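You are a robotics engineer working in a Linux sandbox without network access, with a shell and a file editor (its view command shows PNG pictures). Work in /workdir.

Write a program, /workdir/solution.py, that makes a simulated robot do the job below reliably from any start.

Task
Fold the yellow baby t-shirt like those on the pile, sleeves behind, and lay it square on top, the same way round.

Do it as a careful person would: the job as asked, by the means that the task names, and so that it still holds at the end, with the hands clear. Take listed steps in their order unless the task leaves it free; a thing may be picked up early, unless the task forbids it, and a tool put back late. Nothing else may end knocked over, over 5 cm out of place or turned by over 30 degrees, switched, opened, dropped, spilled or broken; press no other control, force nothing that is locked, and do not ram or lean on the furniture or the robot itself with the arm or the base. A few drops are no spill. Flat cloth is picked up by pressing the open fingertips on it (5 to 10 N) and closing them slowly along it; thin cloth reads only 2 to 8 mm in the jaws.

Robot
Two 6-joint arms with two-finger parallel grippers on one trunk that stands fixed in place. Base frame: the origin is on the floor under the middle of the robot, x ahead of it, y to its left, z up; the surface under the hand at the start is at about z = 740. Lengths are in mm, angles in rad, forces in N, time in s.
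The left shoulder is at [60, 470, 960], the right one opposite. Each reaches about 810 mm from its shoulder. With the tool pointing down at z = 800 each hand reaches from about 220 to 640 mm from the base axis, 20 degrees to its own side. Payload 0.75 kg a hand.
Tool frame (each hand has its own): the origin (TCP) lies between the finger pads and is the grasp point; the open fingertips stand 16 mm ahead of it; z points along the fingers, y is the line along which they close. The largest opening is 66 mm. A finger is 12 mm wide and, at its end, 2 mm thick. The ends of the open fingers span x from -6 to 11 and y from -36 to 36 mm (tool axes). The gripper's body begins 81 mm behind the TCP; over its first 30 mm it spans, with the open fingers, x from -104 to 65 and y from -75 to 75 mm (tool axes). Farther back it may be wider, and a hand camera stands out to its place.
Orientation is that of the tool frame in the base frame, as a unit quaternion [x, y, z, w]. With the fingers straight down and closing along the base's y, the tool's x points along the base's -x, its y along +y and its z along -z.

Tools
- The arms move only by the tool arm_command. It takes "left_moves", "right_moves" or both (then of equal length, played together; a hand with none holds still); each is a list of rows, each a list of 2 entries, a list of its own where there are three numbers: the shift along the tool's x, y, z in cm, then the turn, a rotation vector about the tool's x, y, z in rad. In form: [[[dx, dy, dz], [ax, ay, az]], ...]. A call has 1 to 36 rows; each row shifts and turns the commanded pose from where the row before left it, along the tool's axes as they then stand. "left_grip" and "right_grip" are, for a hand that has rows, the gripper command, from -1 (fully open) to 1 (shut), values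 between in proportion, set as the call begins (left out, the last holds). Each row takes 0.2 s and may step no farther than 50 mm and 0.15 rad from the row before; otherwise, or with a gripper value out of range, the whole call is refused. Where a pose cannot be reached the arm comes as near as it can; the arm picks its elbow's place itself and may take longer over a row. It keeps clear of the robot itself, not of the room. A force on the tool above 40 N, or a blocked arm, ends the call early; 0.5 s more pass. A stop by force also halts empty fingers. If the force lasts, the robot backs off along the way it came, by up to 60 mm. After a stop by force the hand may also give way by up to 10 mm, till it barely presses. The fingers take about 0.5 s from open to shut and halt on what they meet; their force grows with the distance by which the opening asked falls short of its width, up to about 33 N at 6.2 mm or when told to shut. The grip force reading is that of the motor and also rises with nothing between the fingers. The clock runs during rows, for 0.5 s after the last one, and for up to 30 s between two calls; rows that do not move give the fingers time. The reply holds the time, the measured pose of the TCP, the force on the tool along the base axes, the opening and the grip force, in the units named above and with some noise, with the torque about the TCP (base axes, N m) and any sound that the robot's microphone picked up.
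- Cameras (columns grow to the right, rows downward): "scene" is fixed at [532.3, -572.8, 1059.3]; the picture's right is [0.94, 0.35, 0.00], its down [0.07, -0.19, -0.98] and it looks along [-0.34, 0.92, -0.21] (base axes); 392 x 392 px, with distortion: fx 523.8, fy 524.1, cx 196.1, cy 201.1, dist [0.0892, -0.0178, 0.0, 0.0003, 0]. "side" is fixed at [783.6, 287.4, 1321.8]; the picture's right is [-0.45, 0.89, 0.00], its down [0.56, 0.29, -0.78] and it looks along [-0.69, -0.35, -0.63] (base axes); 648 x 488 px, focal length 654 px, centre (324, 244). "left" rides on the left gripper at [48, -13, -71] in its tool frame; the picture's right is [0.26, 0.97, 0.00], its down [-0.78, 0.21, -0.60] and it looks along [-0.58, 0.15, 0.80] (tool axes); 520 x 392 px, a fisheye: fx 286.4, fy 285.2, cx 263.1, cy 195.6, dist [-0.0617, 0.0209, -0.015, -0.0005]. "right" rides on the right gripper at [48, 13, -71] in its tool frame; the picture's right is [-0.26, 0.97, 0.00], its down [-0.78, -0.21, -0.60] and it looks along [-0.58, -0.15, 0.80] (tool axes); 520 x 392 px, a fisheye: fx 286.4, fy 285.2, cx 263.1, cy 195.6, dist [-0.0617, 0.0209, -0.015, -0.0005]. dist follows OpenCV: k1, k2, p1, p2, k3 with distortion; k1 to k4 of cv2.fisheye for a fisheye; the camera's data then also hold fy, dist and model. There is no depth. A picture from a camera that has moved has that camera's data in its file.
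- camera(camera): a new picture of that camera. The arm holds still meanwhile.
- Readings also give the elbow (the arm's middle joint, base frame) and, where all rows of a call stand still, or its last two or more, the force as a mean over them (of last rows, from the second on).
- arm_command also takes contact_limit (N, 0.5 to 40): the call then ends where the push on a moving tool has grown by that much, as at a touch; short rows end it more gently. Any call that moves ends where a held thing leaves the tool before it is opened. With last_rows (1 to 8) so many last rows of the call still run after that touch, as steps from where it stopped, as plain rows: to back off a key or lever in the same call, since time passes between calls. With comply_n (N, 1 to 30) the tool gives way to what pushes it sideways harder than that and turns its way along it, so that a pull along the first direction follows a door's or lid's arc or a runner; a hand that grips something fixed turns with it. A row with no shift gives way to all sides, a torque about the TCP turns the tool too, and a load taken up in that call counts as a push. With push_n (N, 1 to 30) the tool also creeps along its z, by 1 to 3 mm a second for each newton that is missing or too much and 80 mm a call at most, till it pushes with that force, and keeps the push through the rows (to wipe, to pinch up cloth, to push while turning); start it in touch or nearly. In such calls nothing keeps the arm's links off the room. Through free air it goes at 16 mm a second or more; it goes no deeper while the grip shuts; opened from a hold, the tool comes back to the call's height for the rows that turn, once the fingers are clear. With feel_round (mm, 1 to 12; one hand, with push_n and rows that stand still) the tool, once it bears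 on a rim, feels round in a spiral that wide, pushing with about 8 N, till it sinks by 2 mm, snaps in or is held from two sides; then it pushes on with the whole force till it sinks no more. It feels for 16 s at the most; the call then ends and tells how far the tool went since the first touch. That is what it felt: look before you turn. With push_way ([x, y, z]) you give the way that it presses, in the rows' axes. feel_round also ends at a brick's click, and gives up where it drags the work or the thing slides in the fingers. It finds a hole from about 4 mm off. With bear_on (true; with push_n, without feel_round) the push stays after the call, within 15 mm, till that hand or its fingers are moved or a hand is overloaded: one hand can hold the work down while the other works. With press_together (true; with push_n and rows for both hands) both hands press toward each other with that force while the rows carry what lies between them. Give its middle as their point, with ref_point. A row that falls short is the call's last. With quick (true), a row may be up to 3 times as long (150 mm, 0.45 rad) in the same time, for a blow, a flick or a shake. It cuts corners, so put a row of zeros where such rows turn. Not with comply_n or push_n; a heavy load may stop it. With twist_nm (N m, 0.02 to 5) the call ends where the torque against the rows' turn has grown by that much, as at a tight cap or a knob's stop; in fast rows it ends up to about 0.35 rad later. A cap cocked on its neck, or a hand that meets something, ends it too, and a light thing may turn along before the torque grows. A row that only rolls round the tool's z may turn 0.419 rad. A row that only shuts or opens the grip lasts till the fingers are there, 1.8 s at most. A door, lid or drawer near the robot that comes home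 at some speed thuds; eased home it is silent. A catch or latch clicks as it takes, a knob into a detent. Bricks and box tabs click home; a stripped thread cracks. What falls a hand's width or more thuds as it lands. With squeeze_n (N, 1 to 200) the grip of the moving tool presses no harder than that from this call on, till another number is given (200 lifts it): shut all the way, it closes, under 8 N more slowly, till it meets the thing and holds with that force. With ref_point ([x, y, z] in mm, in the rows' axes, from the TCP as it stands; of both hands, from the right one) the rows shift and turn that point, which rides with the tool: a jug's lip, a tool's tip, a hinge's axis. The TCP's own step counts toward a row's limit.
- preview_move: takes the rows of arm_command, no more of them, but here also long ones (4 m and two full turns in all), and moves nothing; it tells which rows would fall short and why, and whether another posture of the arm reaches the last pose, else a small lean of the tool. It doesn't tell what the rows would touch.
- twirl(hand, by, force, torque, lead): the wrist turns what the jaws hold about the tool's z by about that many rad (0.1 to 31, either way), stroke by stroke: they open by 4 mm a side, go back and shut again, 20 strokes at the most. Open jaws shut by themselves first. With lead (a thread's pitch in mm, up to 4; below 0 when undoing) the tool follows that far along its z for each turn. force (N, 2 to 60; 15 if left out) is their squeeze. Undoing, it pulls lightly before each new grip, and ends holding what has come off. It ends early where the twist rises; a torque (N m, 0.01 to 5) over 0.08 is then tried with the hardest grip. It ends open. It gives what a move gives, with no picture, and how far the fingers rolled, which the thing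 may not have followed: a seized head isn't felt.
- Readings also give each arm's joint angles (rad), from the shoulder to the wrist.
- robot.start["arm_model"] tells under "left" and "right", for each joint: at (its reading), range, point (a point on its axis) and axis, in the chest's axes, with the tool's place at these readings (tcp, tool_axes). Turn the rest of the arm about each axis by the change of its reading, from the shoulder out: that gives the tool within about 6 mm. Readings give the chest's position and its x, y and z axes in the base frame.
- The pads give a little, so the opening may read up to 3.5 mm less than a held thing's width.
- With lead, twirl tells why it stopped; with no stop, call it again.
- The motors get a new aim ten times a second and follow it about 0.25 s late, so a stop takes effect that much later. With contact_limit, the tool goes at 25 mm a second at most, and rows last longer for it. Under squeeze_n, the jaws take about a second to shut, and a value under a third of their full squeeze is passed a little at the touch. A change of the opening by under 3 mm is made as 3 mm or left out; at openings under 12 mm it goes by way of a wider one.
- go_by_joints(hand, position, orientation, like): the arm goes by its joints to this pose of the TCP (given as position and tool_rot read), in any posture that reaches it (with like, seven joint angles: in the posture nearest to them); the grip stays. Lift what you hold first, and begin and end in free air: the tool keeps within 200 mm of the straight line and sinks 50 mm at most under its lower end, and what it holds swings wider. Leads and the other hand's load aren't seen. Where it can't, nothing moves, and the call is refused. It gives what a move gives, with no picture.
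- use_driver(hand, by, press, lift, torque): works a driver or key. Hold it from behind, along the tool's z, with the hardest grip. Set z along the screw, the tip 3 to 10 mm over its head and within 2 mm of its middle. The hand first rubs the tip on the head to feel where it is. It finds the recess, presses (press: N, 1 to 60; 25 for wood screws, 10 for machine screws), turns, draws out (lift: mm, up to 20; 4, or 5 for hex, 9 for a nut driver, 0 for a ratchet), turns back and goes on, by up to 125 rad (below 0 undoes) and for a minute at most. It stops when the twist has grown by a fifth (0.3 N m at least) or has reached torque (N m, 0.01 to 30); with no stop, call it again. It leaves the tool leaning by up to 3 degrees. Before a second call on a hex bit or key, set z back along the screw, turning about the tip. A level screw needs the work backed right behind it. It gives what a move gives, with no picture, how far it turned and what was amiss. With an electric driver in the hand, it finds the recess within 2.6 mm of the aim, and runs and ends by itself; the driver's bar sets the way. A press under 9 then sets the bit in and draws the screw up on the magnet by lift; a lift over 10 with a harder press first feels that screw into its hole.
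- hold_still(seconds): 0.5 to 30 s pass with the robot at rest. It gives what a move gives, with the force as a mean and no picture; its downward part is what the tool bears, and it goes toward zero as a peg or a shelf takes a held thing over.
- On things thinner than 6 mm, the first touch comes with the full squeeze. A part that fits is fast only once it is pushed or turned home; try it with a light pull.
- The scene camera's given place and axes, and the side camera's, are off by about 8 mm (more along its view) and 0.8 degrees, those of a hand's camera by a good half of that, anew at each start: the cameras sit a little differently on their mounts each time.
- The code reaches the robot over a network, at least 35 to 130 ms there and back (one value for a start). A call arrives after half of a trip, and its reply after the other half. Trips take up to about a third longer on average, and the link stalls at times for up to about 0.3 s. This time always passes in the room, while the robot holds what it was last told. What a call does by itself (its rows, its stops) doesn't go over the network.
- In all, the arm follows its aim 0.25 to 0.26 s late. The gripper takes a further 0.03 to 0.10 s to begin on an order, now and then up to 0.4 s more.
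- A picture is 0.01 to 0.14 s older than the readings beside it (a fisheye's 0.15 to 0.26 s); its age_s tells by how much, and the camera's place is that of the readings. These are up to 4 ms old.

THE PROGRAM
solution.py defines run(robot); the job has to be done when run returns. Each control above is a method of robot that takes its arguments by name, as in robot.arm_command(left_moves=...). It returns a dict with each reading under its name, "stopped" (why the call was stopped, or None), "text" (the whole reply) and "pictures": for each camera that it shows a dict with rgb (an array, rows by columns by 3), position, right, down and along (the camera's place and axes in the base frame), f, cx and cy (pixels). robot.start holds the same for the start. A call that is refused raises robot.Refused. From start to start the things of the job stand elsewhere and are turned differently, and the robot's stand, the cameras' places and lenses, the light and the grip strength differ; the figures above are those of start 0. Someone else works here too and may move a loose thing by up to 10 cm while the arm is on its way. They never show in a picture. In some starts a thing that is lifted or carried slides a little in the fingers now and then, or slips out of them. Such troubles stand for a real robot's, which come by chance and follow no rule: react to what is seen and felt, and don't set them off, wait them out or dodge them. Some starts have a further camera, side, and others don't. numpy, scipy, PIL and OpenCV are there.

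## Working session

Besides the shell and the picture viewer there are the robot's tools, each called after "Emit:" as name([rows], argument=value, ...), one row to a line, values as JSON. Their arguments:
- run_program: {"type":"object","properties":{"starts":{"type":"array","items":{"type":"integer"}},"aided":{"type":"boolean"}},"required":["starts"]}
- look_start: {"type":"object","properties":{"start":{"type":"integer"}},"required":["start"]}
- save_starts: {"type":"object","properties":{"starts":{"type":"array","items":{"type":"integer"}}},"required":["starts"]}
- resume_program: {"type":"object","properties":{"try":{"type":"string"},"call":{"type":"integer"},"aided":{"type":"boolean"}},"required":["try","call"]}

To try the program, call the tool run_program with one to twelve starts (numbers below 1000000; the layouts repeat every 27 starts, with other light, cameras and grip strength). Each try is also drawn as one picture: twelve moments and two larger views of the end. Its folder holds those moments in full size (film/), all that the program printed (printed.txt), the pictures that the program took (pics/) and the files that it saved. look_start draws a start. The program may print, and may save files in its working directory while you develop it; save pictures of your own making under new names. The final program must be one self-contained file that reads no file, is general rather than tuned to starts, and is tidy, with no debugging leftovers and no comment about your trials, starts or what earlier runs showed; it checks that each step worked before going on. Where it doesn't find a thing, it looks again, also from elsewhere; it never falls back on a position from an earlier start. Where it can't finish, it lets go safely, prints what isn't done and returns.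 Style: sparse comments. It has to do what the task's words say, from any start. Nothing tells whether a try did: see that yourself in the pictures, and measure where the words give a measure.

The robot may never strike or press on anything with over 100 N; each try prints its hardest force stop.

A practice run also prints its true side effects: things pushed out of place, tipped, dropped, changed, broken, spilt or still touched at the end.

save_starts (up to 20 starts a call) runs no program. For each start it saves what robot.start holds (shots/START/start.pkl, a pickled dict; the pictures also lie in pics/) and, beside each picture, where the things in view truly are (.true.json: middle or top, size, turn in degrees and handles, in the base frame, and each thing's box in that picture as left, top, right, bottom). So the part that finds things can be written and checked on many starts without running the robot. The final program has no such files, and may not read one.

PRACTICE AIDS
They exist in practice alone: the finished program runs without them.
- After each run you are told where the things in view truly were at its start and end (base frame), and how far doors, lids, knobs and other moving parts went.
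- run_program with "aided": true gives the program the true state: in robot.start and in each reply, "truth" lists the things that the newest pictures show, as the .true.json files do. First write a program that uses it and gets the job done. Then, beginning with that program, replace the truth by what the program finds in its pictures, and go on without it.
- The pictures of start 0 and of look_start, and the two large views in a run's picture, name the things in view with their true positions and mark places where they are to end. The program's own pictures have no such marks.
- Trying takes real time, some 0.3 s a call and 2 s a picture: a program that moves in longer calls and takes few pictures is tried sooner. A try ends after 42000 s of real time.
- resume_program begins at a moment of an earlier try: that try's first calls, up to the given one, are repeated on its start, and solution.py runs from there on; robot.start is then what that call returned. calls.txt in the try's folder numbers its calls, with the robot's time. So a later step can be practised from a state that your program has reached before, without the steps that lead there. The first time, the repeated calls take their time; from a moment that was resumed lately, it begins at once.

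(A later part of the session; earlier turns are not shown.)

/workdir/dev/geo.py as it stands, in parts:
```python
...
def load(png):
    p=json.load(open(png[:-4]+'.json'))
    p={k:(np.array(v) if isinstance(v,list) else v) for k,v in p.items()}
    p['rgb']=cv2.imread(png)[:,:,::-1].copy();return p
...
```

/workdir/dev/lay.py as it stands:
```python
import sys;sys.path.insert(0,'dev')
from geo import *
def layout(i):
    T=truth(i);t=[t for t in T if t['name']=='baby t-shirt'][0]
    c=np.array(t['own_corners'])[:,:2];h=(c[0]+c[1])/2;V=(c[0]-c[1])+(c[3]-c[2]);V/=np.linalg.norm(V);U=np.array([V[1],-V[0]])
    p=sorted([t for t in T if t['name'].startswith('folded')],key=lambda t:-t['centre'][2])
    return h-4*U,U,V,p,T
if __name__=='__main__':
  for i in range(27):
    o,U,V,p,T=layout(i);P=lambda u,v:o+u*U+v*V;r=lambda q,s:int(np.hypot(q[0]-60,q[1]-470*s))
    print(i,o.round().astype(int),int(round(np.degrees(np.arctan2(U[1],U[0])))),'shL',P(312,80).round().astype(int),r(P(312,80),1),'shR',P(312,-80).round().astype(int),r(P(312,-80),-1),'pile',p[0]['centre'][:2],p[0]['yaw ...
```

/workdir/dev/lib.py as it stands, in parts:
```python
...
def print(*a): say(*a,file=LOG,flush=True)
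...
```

View /workdir/dev/v.png

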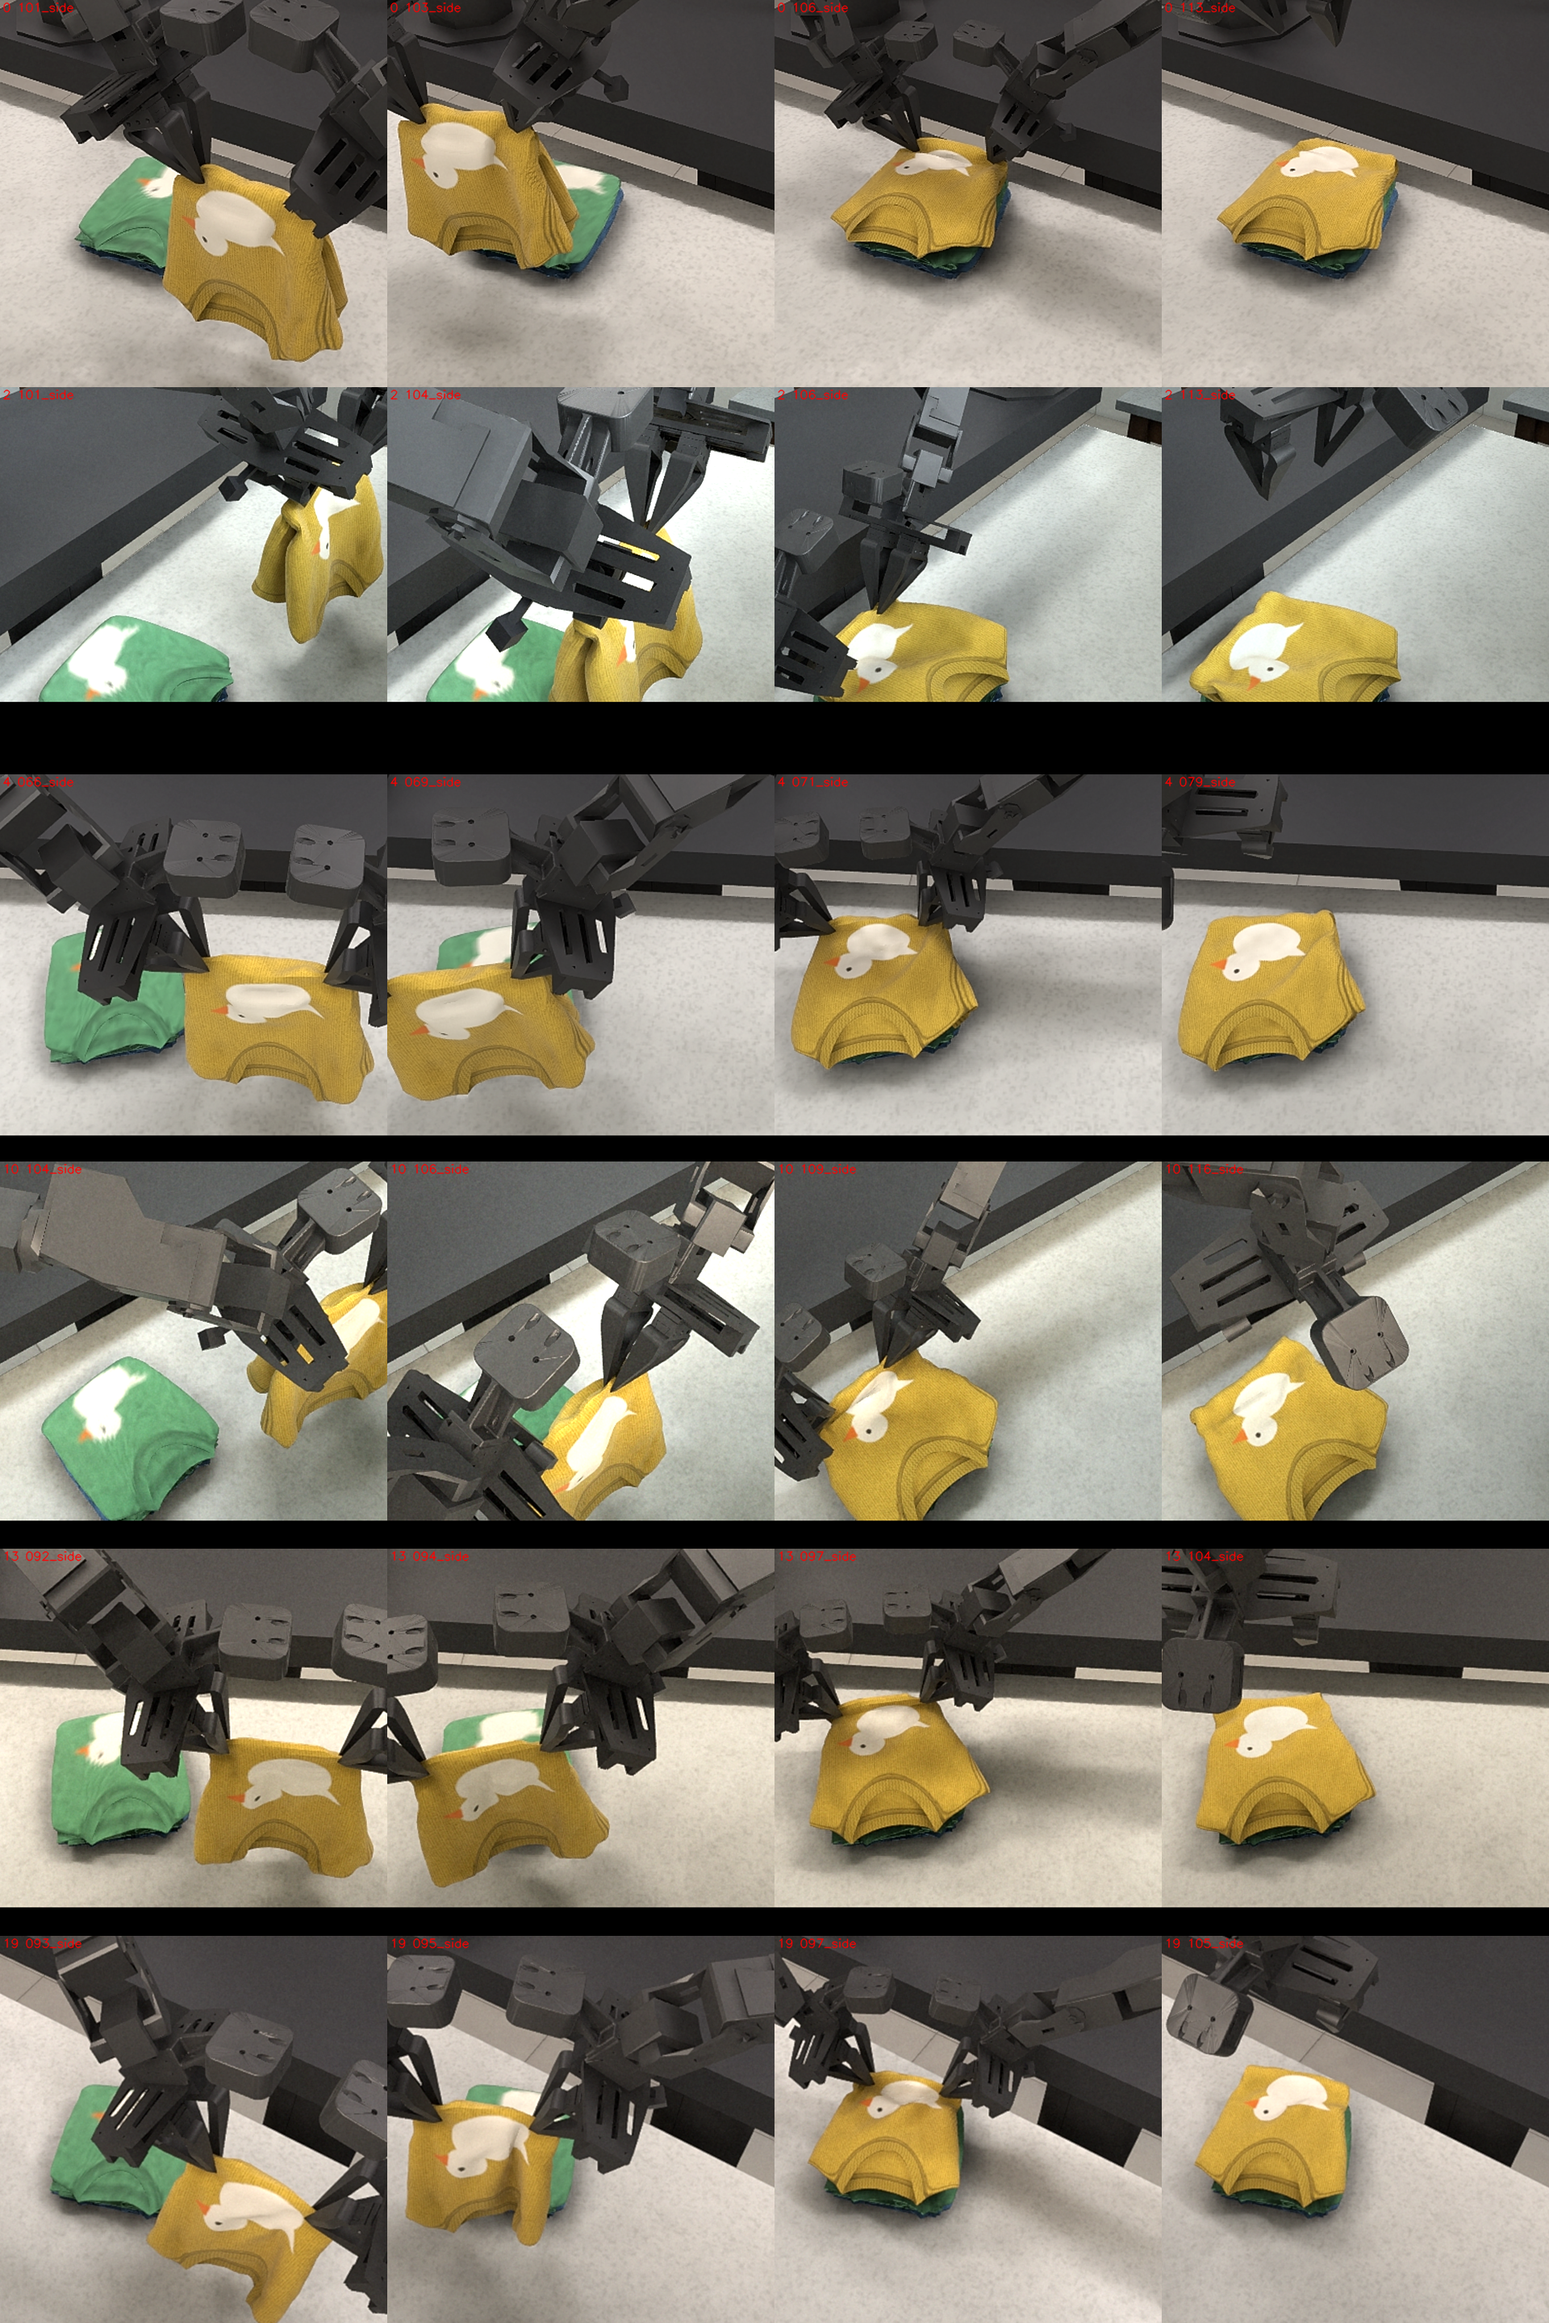

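```bash
cd /workdir && grep '   T' runs/017_start13/log.txt | tail -8; ls runs/017_start13 runs/017_start13/pics | head -80; python3 - <<'E'
import json
print(json.dumps(json.load(open('shots/13/pics/000_side.true.json')),indent=0)[:2500].replace('\n',' '))
E
```

```text
   T {'centre': [350.0, -150.0, 770.0], 'yaw': -76.0}
   T {'centre': [350.0, -147.0, 750.0], 'yaw': -78.0}
   T {'centre': [344.0, -150.0, 795.0], 'own_corners': [[395.0, -79.0, 785.0], [407.0, -176.0, 794.0], [393.0, -127.0, 795.0], [399.0, -110.0, 782.0]], 'neck': [423.0, -136.0, 782.0], 'top_z': 815.0}
   T {'centre': [350.0, -150.0, 770.0], 'yaw': -76.0}
   T {'centre': [350.0, -147.0, 750.0], 'yaw': -78.0}
   T {'centre': [451.0, -404.0, 795.0], 'own_corners': [[532.0, -369.0, 784.0], [492.0, -459.0, 794.0], [506.0, -410.0, 794.0], [519.0, -398.0, 782.0]], 'neck': [529.0, -433.0, 782.0], 'top_z': 815.0}
   T {'centre': [457.0, -407.0, 770.0], 'yaw': -107.0}
   T {'centre': [459.0, -410.0, 750.0], 'yaw': -106.0}
runs/017_start13:
calls.txt
film
film.png
log.txt
pics
printed.txt
solution.py
top01_slid.png
top02_side1.png
top03_side2.png
top04_strip.png
top05_laid.png
top06_stack.png

runs/017_start13/pics:
000_left.json
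000_left.png
000_right.json
000_right.png
000_scene.json
000_scene.png
000_side.json
000_side.png
002_left.json
002_left.png
003_right.json
003_right.png
006_left.json
006_left.png
007_right.json
007_right.png
009_left.json
009_left.png
010_right.json
010_right.png
022_left.json
022_left.png
023_right.json
023_right.png
024_side.json
024_side.png
048_left.json
048_left.png
049_right.json
049_right.png
050_side.json
050_side.png
063_left.json
063_left.png
064_right.json
064_right.png
065_side.json
065_side.png
069_right.json
069_right.png
071_right.json
071_right.png
079_right.json
079_right.png
082_left.json
082_left.png
083_right.json
083_right.png
084_side.json
084_side.png
092_side.json
092_side.png
094_side.json
094_side.png
097_side.json
097_side.png
103_right.json
103_right.png
104_side.json
104_side.png
111_right.json
111_right.png
112_side.json
112_side.png
{ "time_s": 0.0, "things": [ { "name": "baby t-shirt", "centre": [ 445.0, -11.0, 742.0 ], "corners": [ [ 555.0, -209.0, 743.0 ], [ 509.0, 207.0, 743.0 ], [ 249.0, 103.0, 742.0 ], [ 278.0, -164.0, 744.0 ] ], "top_z": 749.0, "own_corners": [ [ 249.0, 103.0, 742.0 ], [ 278.0, -164.0, 744.0 ], [ 555.0, -209.0, 743.0 ], [ 509.0, 207.0, 743.0 ] ], "lies_open": 1.0, "neck": [ 605.0, 7.0, 742.0 ], "box": [ 137, 297, 519, 488 ] }, { "name": "folded baby t-shirt", "centre": [ 467.0, -398.0, 770.0 ], "size": [ 163.0, 178.0, 20.0 ], "yaw": -100.0, "tilt": 0, "foot_top_z": [ 760.0, 780.0 ], "box": [ 0, 359, 42, 479 ] }, { "name": "folded baby t-shirt", "centre": [ 462.0, -414.0, 750.0 ], "size": [ 163.0, 178.0, 20.0 ], "yaw": -103.0, "tilt": 0, "foot_top_z": [ 738.0, 762.0 ], "box": [ 0, 378, 47, 485 ] } ] }
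```

```bash
cd /workdir && cat dev/geo.py dev/mock.py; sed -n 1,200p runs/017_start13/log.txt | cut -c1-190 | tail -62
```

```text
import numpy as np, cv2, json, pickle, glob
from scipy.spatial.transform import Rotation as Rot
def load(png):
    p=json.load(open(png[:-4]+'.json'))
    p={k:(np.array(v) if isinstance(v,list) else v) for k,v in p.items()}
    p['rgb']=cv2.imread(png)[:,:,::-1].copy();return p
def project(p,X):
    A=np.array([p['right'],p['down'],p['along']])
    c=(X-p['position'])@A.T
    x,y,z=c[...,0],c[...,1],c[...,2]
    f=p['f'];fy=p.get('fy',f)
    if p.get('model')=='fisheye':
        r=np.hypot(x,y)+1e-9;t=np.arctan2(r,z);k=p['dist'];t2=t*t
        td=t*(1+t2*(k[0]+t2*(k[1]+t2*(k[2]+t2*k[3]))))
        ok=t<1.12
        return np.stack([p['cx']+f*td*x/r,p['cy']+fy*td*y/r],-1),ok
    ok=z>1
    x=x/z;y=y/z;r2=x*x+y*y
    if 'dist' in p:
        k=p['dist'];s=1+k[0]*r2+k[1]*r2*r2;ok=ok&(r2<1)
        x,y=x*s+2*k[2]*x*y+k[3]*(r2+2*x*x),y*s+k[2]*(r2+2*y*y)+2*k[3]*x*y
    return np.stack([p['cx']+f*x,p['cy']+fy*y],-1),ok
def top(p,z=742,xr=(100,800),yr=(-650,450),s=1.0):
    xs=np.arange(xr[1],xr[0],-s);ys=np.arange(yr[1],yr[0],-s)
    X=np.stack(list(np.meshgrid(xs,ys,indexing='ij'))+[np.full((len(xs),len(ys)),z)],-1)
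    uv,ok=project(p,X);uv[~ok]=-10
    return cv2.remap(p['rgb'],uv[...,0].astype('f4'),uv[...,1].astype('f4'),cv2.INTER_LINEAR)
def grid(im,xr=(100,800),yr=(-650,450),s=1.0,step=50):
    im=im.copy()
    for x in range(int(np.ceil(xr[0]/step)*step),int(xr[1]),step):
        r=int((xr[1]-x)/s);im[r:r+1,::4]=(0,0,255);cv2.putText(im,str(x),(0,r),0,0.35,(255,0,0),1)
    for y in range(int(np.ceil(yr[0]/step)*step),int(yr[1]),step):
        c=int((yr[1]-y)/s);im[::4,c:c+1]=(0,0,255);cv2.putText(im,str(y),(c,10),0,0.35,(255,0,0),1)
    return im
def truth(i):
    things={}
    for f in glob.glob(f'shots/{i}/pics/*.true.json'):
        for t in json.load(open(f))['things']:
            t.pop('box',None);things[(t['name'],tuple(t['centre']))]=t
    return list(things.values())
import sys,os,pickle,importlib.util;sys.path.insert(0,'/workdir/dev');os.chdir('/workdir')
from lay import layout
import numpy as np,cv2
from scipy.spatial.transform import Rotation as Rot
i=int(sys.argv[1]);st=pickle.load(open(f'shots/{i}/start.pkl','rb'));o,U,V,piles,_=layout(i)
os.makedirs('/tmp/mock',exist_ok=True);os.chdir('/tmp/mock')
sp=importlib.util.spec_from_file_location('S','/workdir/solution.py');S=importlib.util.module_from_spec(sp);sp.loader.exec_module(S)
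class Robot:
    Refused=RuntimeError
    def __init__(s):
        s.start=st;s.arms={h:S.Arm(h,st) for h in S.HANDS};s.q={h:np.array(st[h+'_joint angles'])[s.arms[h].used] for h in S.HANDS}
        s.op={h:66 for h in S.HANDS};s.t=0;s.n=0;s.mount={};s.frame=S.Frame(*o,np.degrees(np.arctan2(U[1],U[0])));s.shape=S.SHIRT;s.z=2
        s.pile=S.Frame(*piles[0]['centre'][:2],piles[0]['yaw']+90)
        for h in S.HANDS:
            p,R=s.arms[h].chain(s.q[h])[:2];c=st['pictures'][h];s.mount[h]=(R.T@(c['position']-p),R.T@np.array([c['right'],c['down'],c['along']]).T)
    def arm_command(s,**k):
        r=dict(stopped=None,text='time:');n=0
        for h in S.HANDS:
            a=s.arms[h];p,R=a.pose(s.q[h]);p=p-R.apply(S.TIP);F=0
            rows=k.get(h+'_moves',[]);assert len(rows)<=36;n=max(n,len(rows))
            for d,w in rows:
                assert np.linalg.norm(d)<=5 and np.linalg.norm(w)<=.15
                p=p+R.apply(np.array(d)*10);R=R*Rot.from_rotvec(w);s.q[h]=a.solve(p+R.apply(S.TIP),R,s.q[h])
                lim=np.array(st['arm_model'][h]['range'])[a.used];t=p+R.apply(S.TIP)
                if (s.q[h]<lim[:,0]).any() or (s.q[h]>lim[:,1]).any() or abs(s.q[h][4])<0.2: print('LIMIT',h,s.q[h].round(2),t.round())
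                if t[2]<790 and t[0]<250: print('PLATFORM',h,t.round())
                s.worst=max(getattr(s,'worst',0),np.linalg.norm(a.pose(s.q[h])[0]-t))
            if rows and 'push_n' in k: t=p+R.apply(S.TIP);t[2]=742;s.q[h]=a.solve(t,R,s.q[h]);F=9
            if h+'_grip' in k:
                new=max(33*(1-k[h+'_grip']),15)
                if h=='left' and s.op[h]==15 and new>15: s.release()
                s.op[h]=new
            q=np.zeros(7);q[a.used]=s.q[h];r.update({h+'_joint angles':q,h+'_opening':s.op[h],h+'_wrist_force':[0,0,F]})
        s.t+=0.2*n+0.6;r['time']=s.t;return r
    def release(s):
        name=[f.function for f in __import__('inspect').stack()];H=S.SHIRT
        if 'slide' in name: s.frame=S.WORK
        elif 'fold_side' in name: s.n+=1;s.shape=np.clip(H,[-999,-72],[999,999 if s.n==1 else 72]);s.z=6;s.frame=s.frame.moved(0,-40 if s.n==1 else 28)
        elif 'lay_hem' in name: s.frame=s.pile.moved(-100,0,0);s.shape=np.clip(H,[100,-75],[999,75]);s.z=9
        elif 'lay_on_pile' in name: s.shape=np.clip(H,[182,-78],[999,78])-[275,0];s.frame=s.pile;s.z=54;s.on=True
    def camera(s,camera):
        if camera not in S.HANDS: return {}
        h=camera;c=dict(st['pictures'][h]);p,R=s.arms[h].chain(s.q[h])[:2];pos=p+R@s.mount[h][0];A=R@s.mount[h][1]
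        c.update(position=pos,right=A[:,0],down=A[:,1],along=A[:,2]);im=np.full(c['rgb'].shape,190,'u1')
        from geo import project
        def draw(f,shape,z,col):
            X=np.array([f(*(a+(b-a)*t),z) for a,b in zip(shape,shape[1:]) for t in np.arange(0,1,.05)]);uv,ok=project(c,X)
            if ok.sum()>3: cv2.fillPoly(im,[np.int32(uv[ok]*16)],col,cv2.LINE_AA,4)
        draw(s.pile,S.PILE,33,(90,170,110));a=np.linspace(0,6.29,12);draw(s.pile,np.c_[-50+28*np.cos(a),45*np.sin(a)],40,(220,220,215))
        draw(s.frame,s.shape,s.z,(200,165,50))
        m=cv2.morphologyEx((c['rgb'].max(2)<0.42*np.percentile(c['rgb'],85)).astype('u1'),cv2.MORPH_OPEN,np.ones((5,5),'u1'))>0;im[m]=40;c['rgb']=im
        return dict(pictures={h:c})
R=Robot();S.MOCK=R;_push=S.push
def push(hands,start,end,way,offset):
    _push(hands,start,end,way,offset);R.pile=end;print('push',S._f(start),S._f(end),way,round(offset))
    if getattr(R,'on',0): R.frame=end
S.push=push
S.run(R)
print('worst',R.worst)
t=67.5 n8 push | l [574  69 744] e[ 5 -8 -6] 1.1 F[-6  5  8] op 44.1 | r [292  84 736] e[  4   2 -14] 1.3 F[-2 -4 10] op 44.1
t=73.0 n1  | l [575  68 743] e[ 6 -9 11] 1.4 F[0 0 6] op 5.7 | r [293  85 736] e[ 4  3 12] 1.6 F[ 0 -4  9] op 6.1
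## bite l:[5.7 [2.9 -6.9 2.7]] r:[6.1 [2.8 -0.27 -3.7]]
t=78.4 n24  | l [575  81 751] e[ 2 -8  5] 1.0 F[ 1 -1  2] op 5.5 | r [296  98 750] e[ 5 -2  4] 0.8 F[ 1 -1  3] op 2.9
t=84.0 n1  | l [576  82 752] e[ 3 -8  6] 0.8 F[1 0 0] op 30.4 | r [294  99 748] e[ 3 -1  2] 0.7 F[0 0 2] op 30.0
t=84.9 n2  | l [571  92 796] e[ -2  -3 -19] 1.6 F[ 3 -3 -3] op 30.4 | r [290  98 796] e[ -2  -7 -19] 2.2 F[ 1  1 -3] op 30.0
t=87.3 n9  | l [ 356  153 1013] e[ 6 -2 -7] 0.8 F[ 6 -5  1] op 65.9 | r [ 345  -97 1009] e[ -5  -2 -11] 1.4 F[ 2  2 -2] op 65.9
## side2 <262 49 -3.8> [122 122 134 146 154]
   T {'centre': [440.0, 34.0, 748.0], 'own_corners': [[270.0, 49.0, 744.0], [274.0, 43.0, 741.0], [545.0, 63.0, 741.0], [522.0, 8.0, 747.0]], 'neck': [588.0, 33.0, 742.0], 'top_z': 767.0}
   T {'centre': [467.0, -398.0, 770.0], 'yaw': -100.0}
   T {'centre': [462.0, -414.0, 750.0], 'yaw': -103.0}
t=88.7 n3  | l [ 356  253 1016] e[ 6 -2 -4] 0.7 F[ 5 -2  1] op 65.9
t=91.0 n9  | r [ 386 -364  996] e[-4  1 -4] 0.8 F[6 2 0] op 65.9
t=92.5 n4  | r [ 457 -365  999] e[-7  0 -1] 0.7 F[-8 -1 -3] op 65.9
## pile 0.69 <475 -399 -8.8>
## push <352 -145 9.0> 90 -4.7
t=96.2 n15  | r [ 461 -500  750] e[-3  1  2] 1.1 F[2 0 2] op 65.9
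t=96.9 n1  | r [ 459 -498  743] e[-5  1 -2] 1.2 F[-4  1  2] op 65.9
t=102.1 n23  | r [ 367 -227  741] e[-2 -2 -4] 0.2 F[ 4  1 -3] op 65.9
t=103.5 n4  | r [ 365 -243  852] e[-7 -1 -8] 0.9 F[ 0  0 -3] op 65.9
t=107.4 n17  | r [ 341 -125 1000] e[-1 -6  0] 0.3 F[-5 -6 -3] op 65.9
## pile 0.65 <358 -147 15.4>
t=109.1 n5  | l [ 353  158 1020] e[3 3 0] 0.6 F[-6  4 -3] op 65.9 | r [ 347  -97 1014] e[-3 -2 -6] 0.7 F[-2 -2 -2] op 65.9
## strip <262 50 -4.0>
   T {'centre': [440.0, 34.0, 748.0], 'own_corners': [[270.0, 49.0, 744.0], [274.0, 43.0, 741.0], [545.0, 63.0, 741.0], [522.0, 8.0, 747.0]], 'neck': [588.0, 33.0, 742.0], 'top_z': 767.0}
   T {'centre': [350.0, -150.0, 770.0], 'yaw': -76.0}
   T {'centre': [350.0, -147.0, 750.0], 'yaw': -78.0}
t=113.3 n17  | l [428  84 760] e[ 1 -3  2] 0.8 F[-5  2  2] op 44.1 | r [420  -8 762] e[-2  1  4] 0.5 F[0 0 2] op 44.1
t=114.1 n1  | l [430  84 760] e[ 2 -3  4] 0.9 F[-2  0  2] op 44.1 | r [422  -9 760] e[0 0 4] 0.5 F[-1  1  3] op 44.1
t=116.2 n8 push | l [431  82 744] e[  3  -5 -12] 1.2 F[-5  5 10] op 43.9 | r [423  -8 744] e[  1   1 -12] 1.1 F[-3 -3  9] op 44.1
t=121.8 n1  | l [433  81 744] e[ 6 -6 12] 1.3 F[-4  2  7] op 6.3 | r [425  -8 744] e[ 3  1 12] 1.5 F[-2 -2  9] op 5.0
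## bite l:[6.3 [2.7 -2.9 -1.7]] r:[5.0 [0.72 -1.8 -1.8]]
t=125.0 n13  | l [429  84 954] e[ -2   0 -11] 1.7 F[ 0  0 -3] op 3.8 | r [421 -12 948] e[ -4  -6 -17] 1.8 F[ 0  0 -3] op 4.8
   T {'centre': [424.0, 38.0, 879.0], 'own_corners': [[415.0, 81.0, 798.0], [405.0, -1.0, 801.0], [412.0, 47.0, 825.0], [413.0, 55.0, 809.0]], 'neck': [443.0, 38.0, 801.0], 'top_z': 968.0}
   T {'centre': [350.0, -150.0, 770.0], 'yaw': -76.0}
   T {'centre': [350.0, -147.0, 750.0], 'yaw': -78.0}
t=127.4 n9  | l [437 -76 965] e[-1  3  0] 1.2 F[-7  8 -2] op 3.8 | r [ 460 -169  957] e[-2 -3 -8] 1.0 F[ 3  2 -1] op 4.8
   T {'centre': [442.0, -119.0, 889.0], 'own_corners': [[416.0, -78.0, 810.0], [435.0, -161.0, 810.0], [426.0, -115.0, 835.0], [421.0, -105.0, 819.0]], 'neck': [456.0, -112.0, 810.0], 'top_z
   T {'centre': [350.0, -150.0, 770.0], 'yaw': -76.0}
   T {'centre': [350.0, -147.0, 750.0], 'yaw': -78.0}
t=131.3 n16  | l [ 275 -126  803] e[ 5 -1  7] 1.0 F[0 2 2] op 3.8 | r [ 296 -216  795] e[ 2 -4 -1] 0.6 F[ 4  1 -2] op 4.8
   T {'centre': [342.0, -150.0, 796.0], 'own_corners': [[394.0, -78.0, 785.0], [405.0, -176.0, 797.0], [389.0, -126.0, 798.0], [399.0, -110.0, 782.0]], 'neck': [422.0, -136.0, 782.0], 'top_z
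   T {'centre': [350.0, -150.0, 770.0], 'yaw': -76.0}
   T {'centre': [350.0, -147.0, 750.0], 'yaw': -78.0}
t=132.7 n1  | l [ 275 -124  801] e[5 1 5] 0.5 F[ 1 -1  2] op 32.8 | r [ 296 -216  795] e[ 3 -4 -1] 0.5 F[-1  1  0] op 32.8
t=134.1 n4  | l [251 -58 923] e[-1 -1 -7] 0.7 F[ 2 -6  0] op 32.8 | r [ 307 -284  925] e[-5 -4 -5] 0.9 F[ 0  0 -3] op 33.0
t=137.1 n12  | l [ 350  257 1021] e[0 2 1] 1.1 F[-5  2 -2] op 32.8
t=141.1 n17  | r [ 348 -130  999] e[ 0 -8 -1] 0.7 F[-5 -6 -3] op 65.9
## laid -95 79 [[71 89 103] [72 83 91]]
   T {'centre': [344.0, -150.0, 795.0], 'own_corners': [[395.0, -79.0, 785.0], [407.0, -176.0, 794.0], [393.0, -127.0, 795.0], [399.0, -110.0, 782.0]], 'neck': [423.0, -136.0, 782.0], 'top_z
   T {'centre': [350.0, -150.0, 770.0], 'yaw': -76.0}
   T {'centre': [350.0, -147.0, 750.0], 'yaw': -78.0}
## push <475 -399 -8.8> -90 6.5
t=144.5 n13  | r [339 -49 751] e[ 2 -3  3] 0.7 F[0 3 2] op 65.9
t=145.2 n1  | r [339 -49 748] e[ 2 -1  3] 0.9 F[1 0 3] op 65.9
t=149.0 n16  | r [ 487 -319  745] e[-6  0  0] 0.5 F[-5 -2  1] op 65.9
t=150.4 n4  | r [ 489 -306  848] e[ -7  -4 -12] 1.3 F[ 0  0 -3] op 65.9
t=154.3 n17  | r [ 457 -374  996] e[-8 -1 -4] 0.7 F[-5 -1 -2] op 65.9
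## stack 0.74 <464 -409 -15.2>
   T {'centre': [451.0, -404.0, 795.0], 'own_corners': [[532.0, -369.0, 784.0], [492.0, -459.0, 794.0], [506.0, -410.0, 794.0], [519.0, -398.0, 782.0]], 'neck': [529.0, -433.0, 782.0], 'top_
   T {'centre': [457.0, -407.0, 770.0], 'yaw': -107.0}
   T {'centre': [459.0, -410.0, 750.0], 'yaw': -106.0}
```

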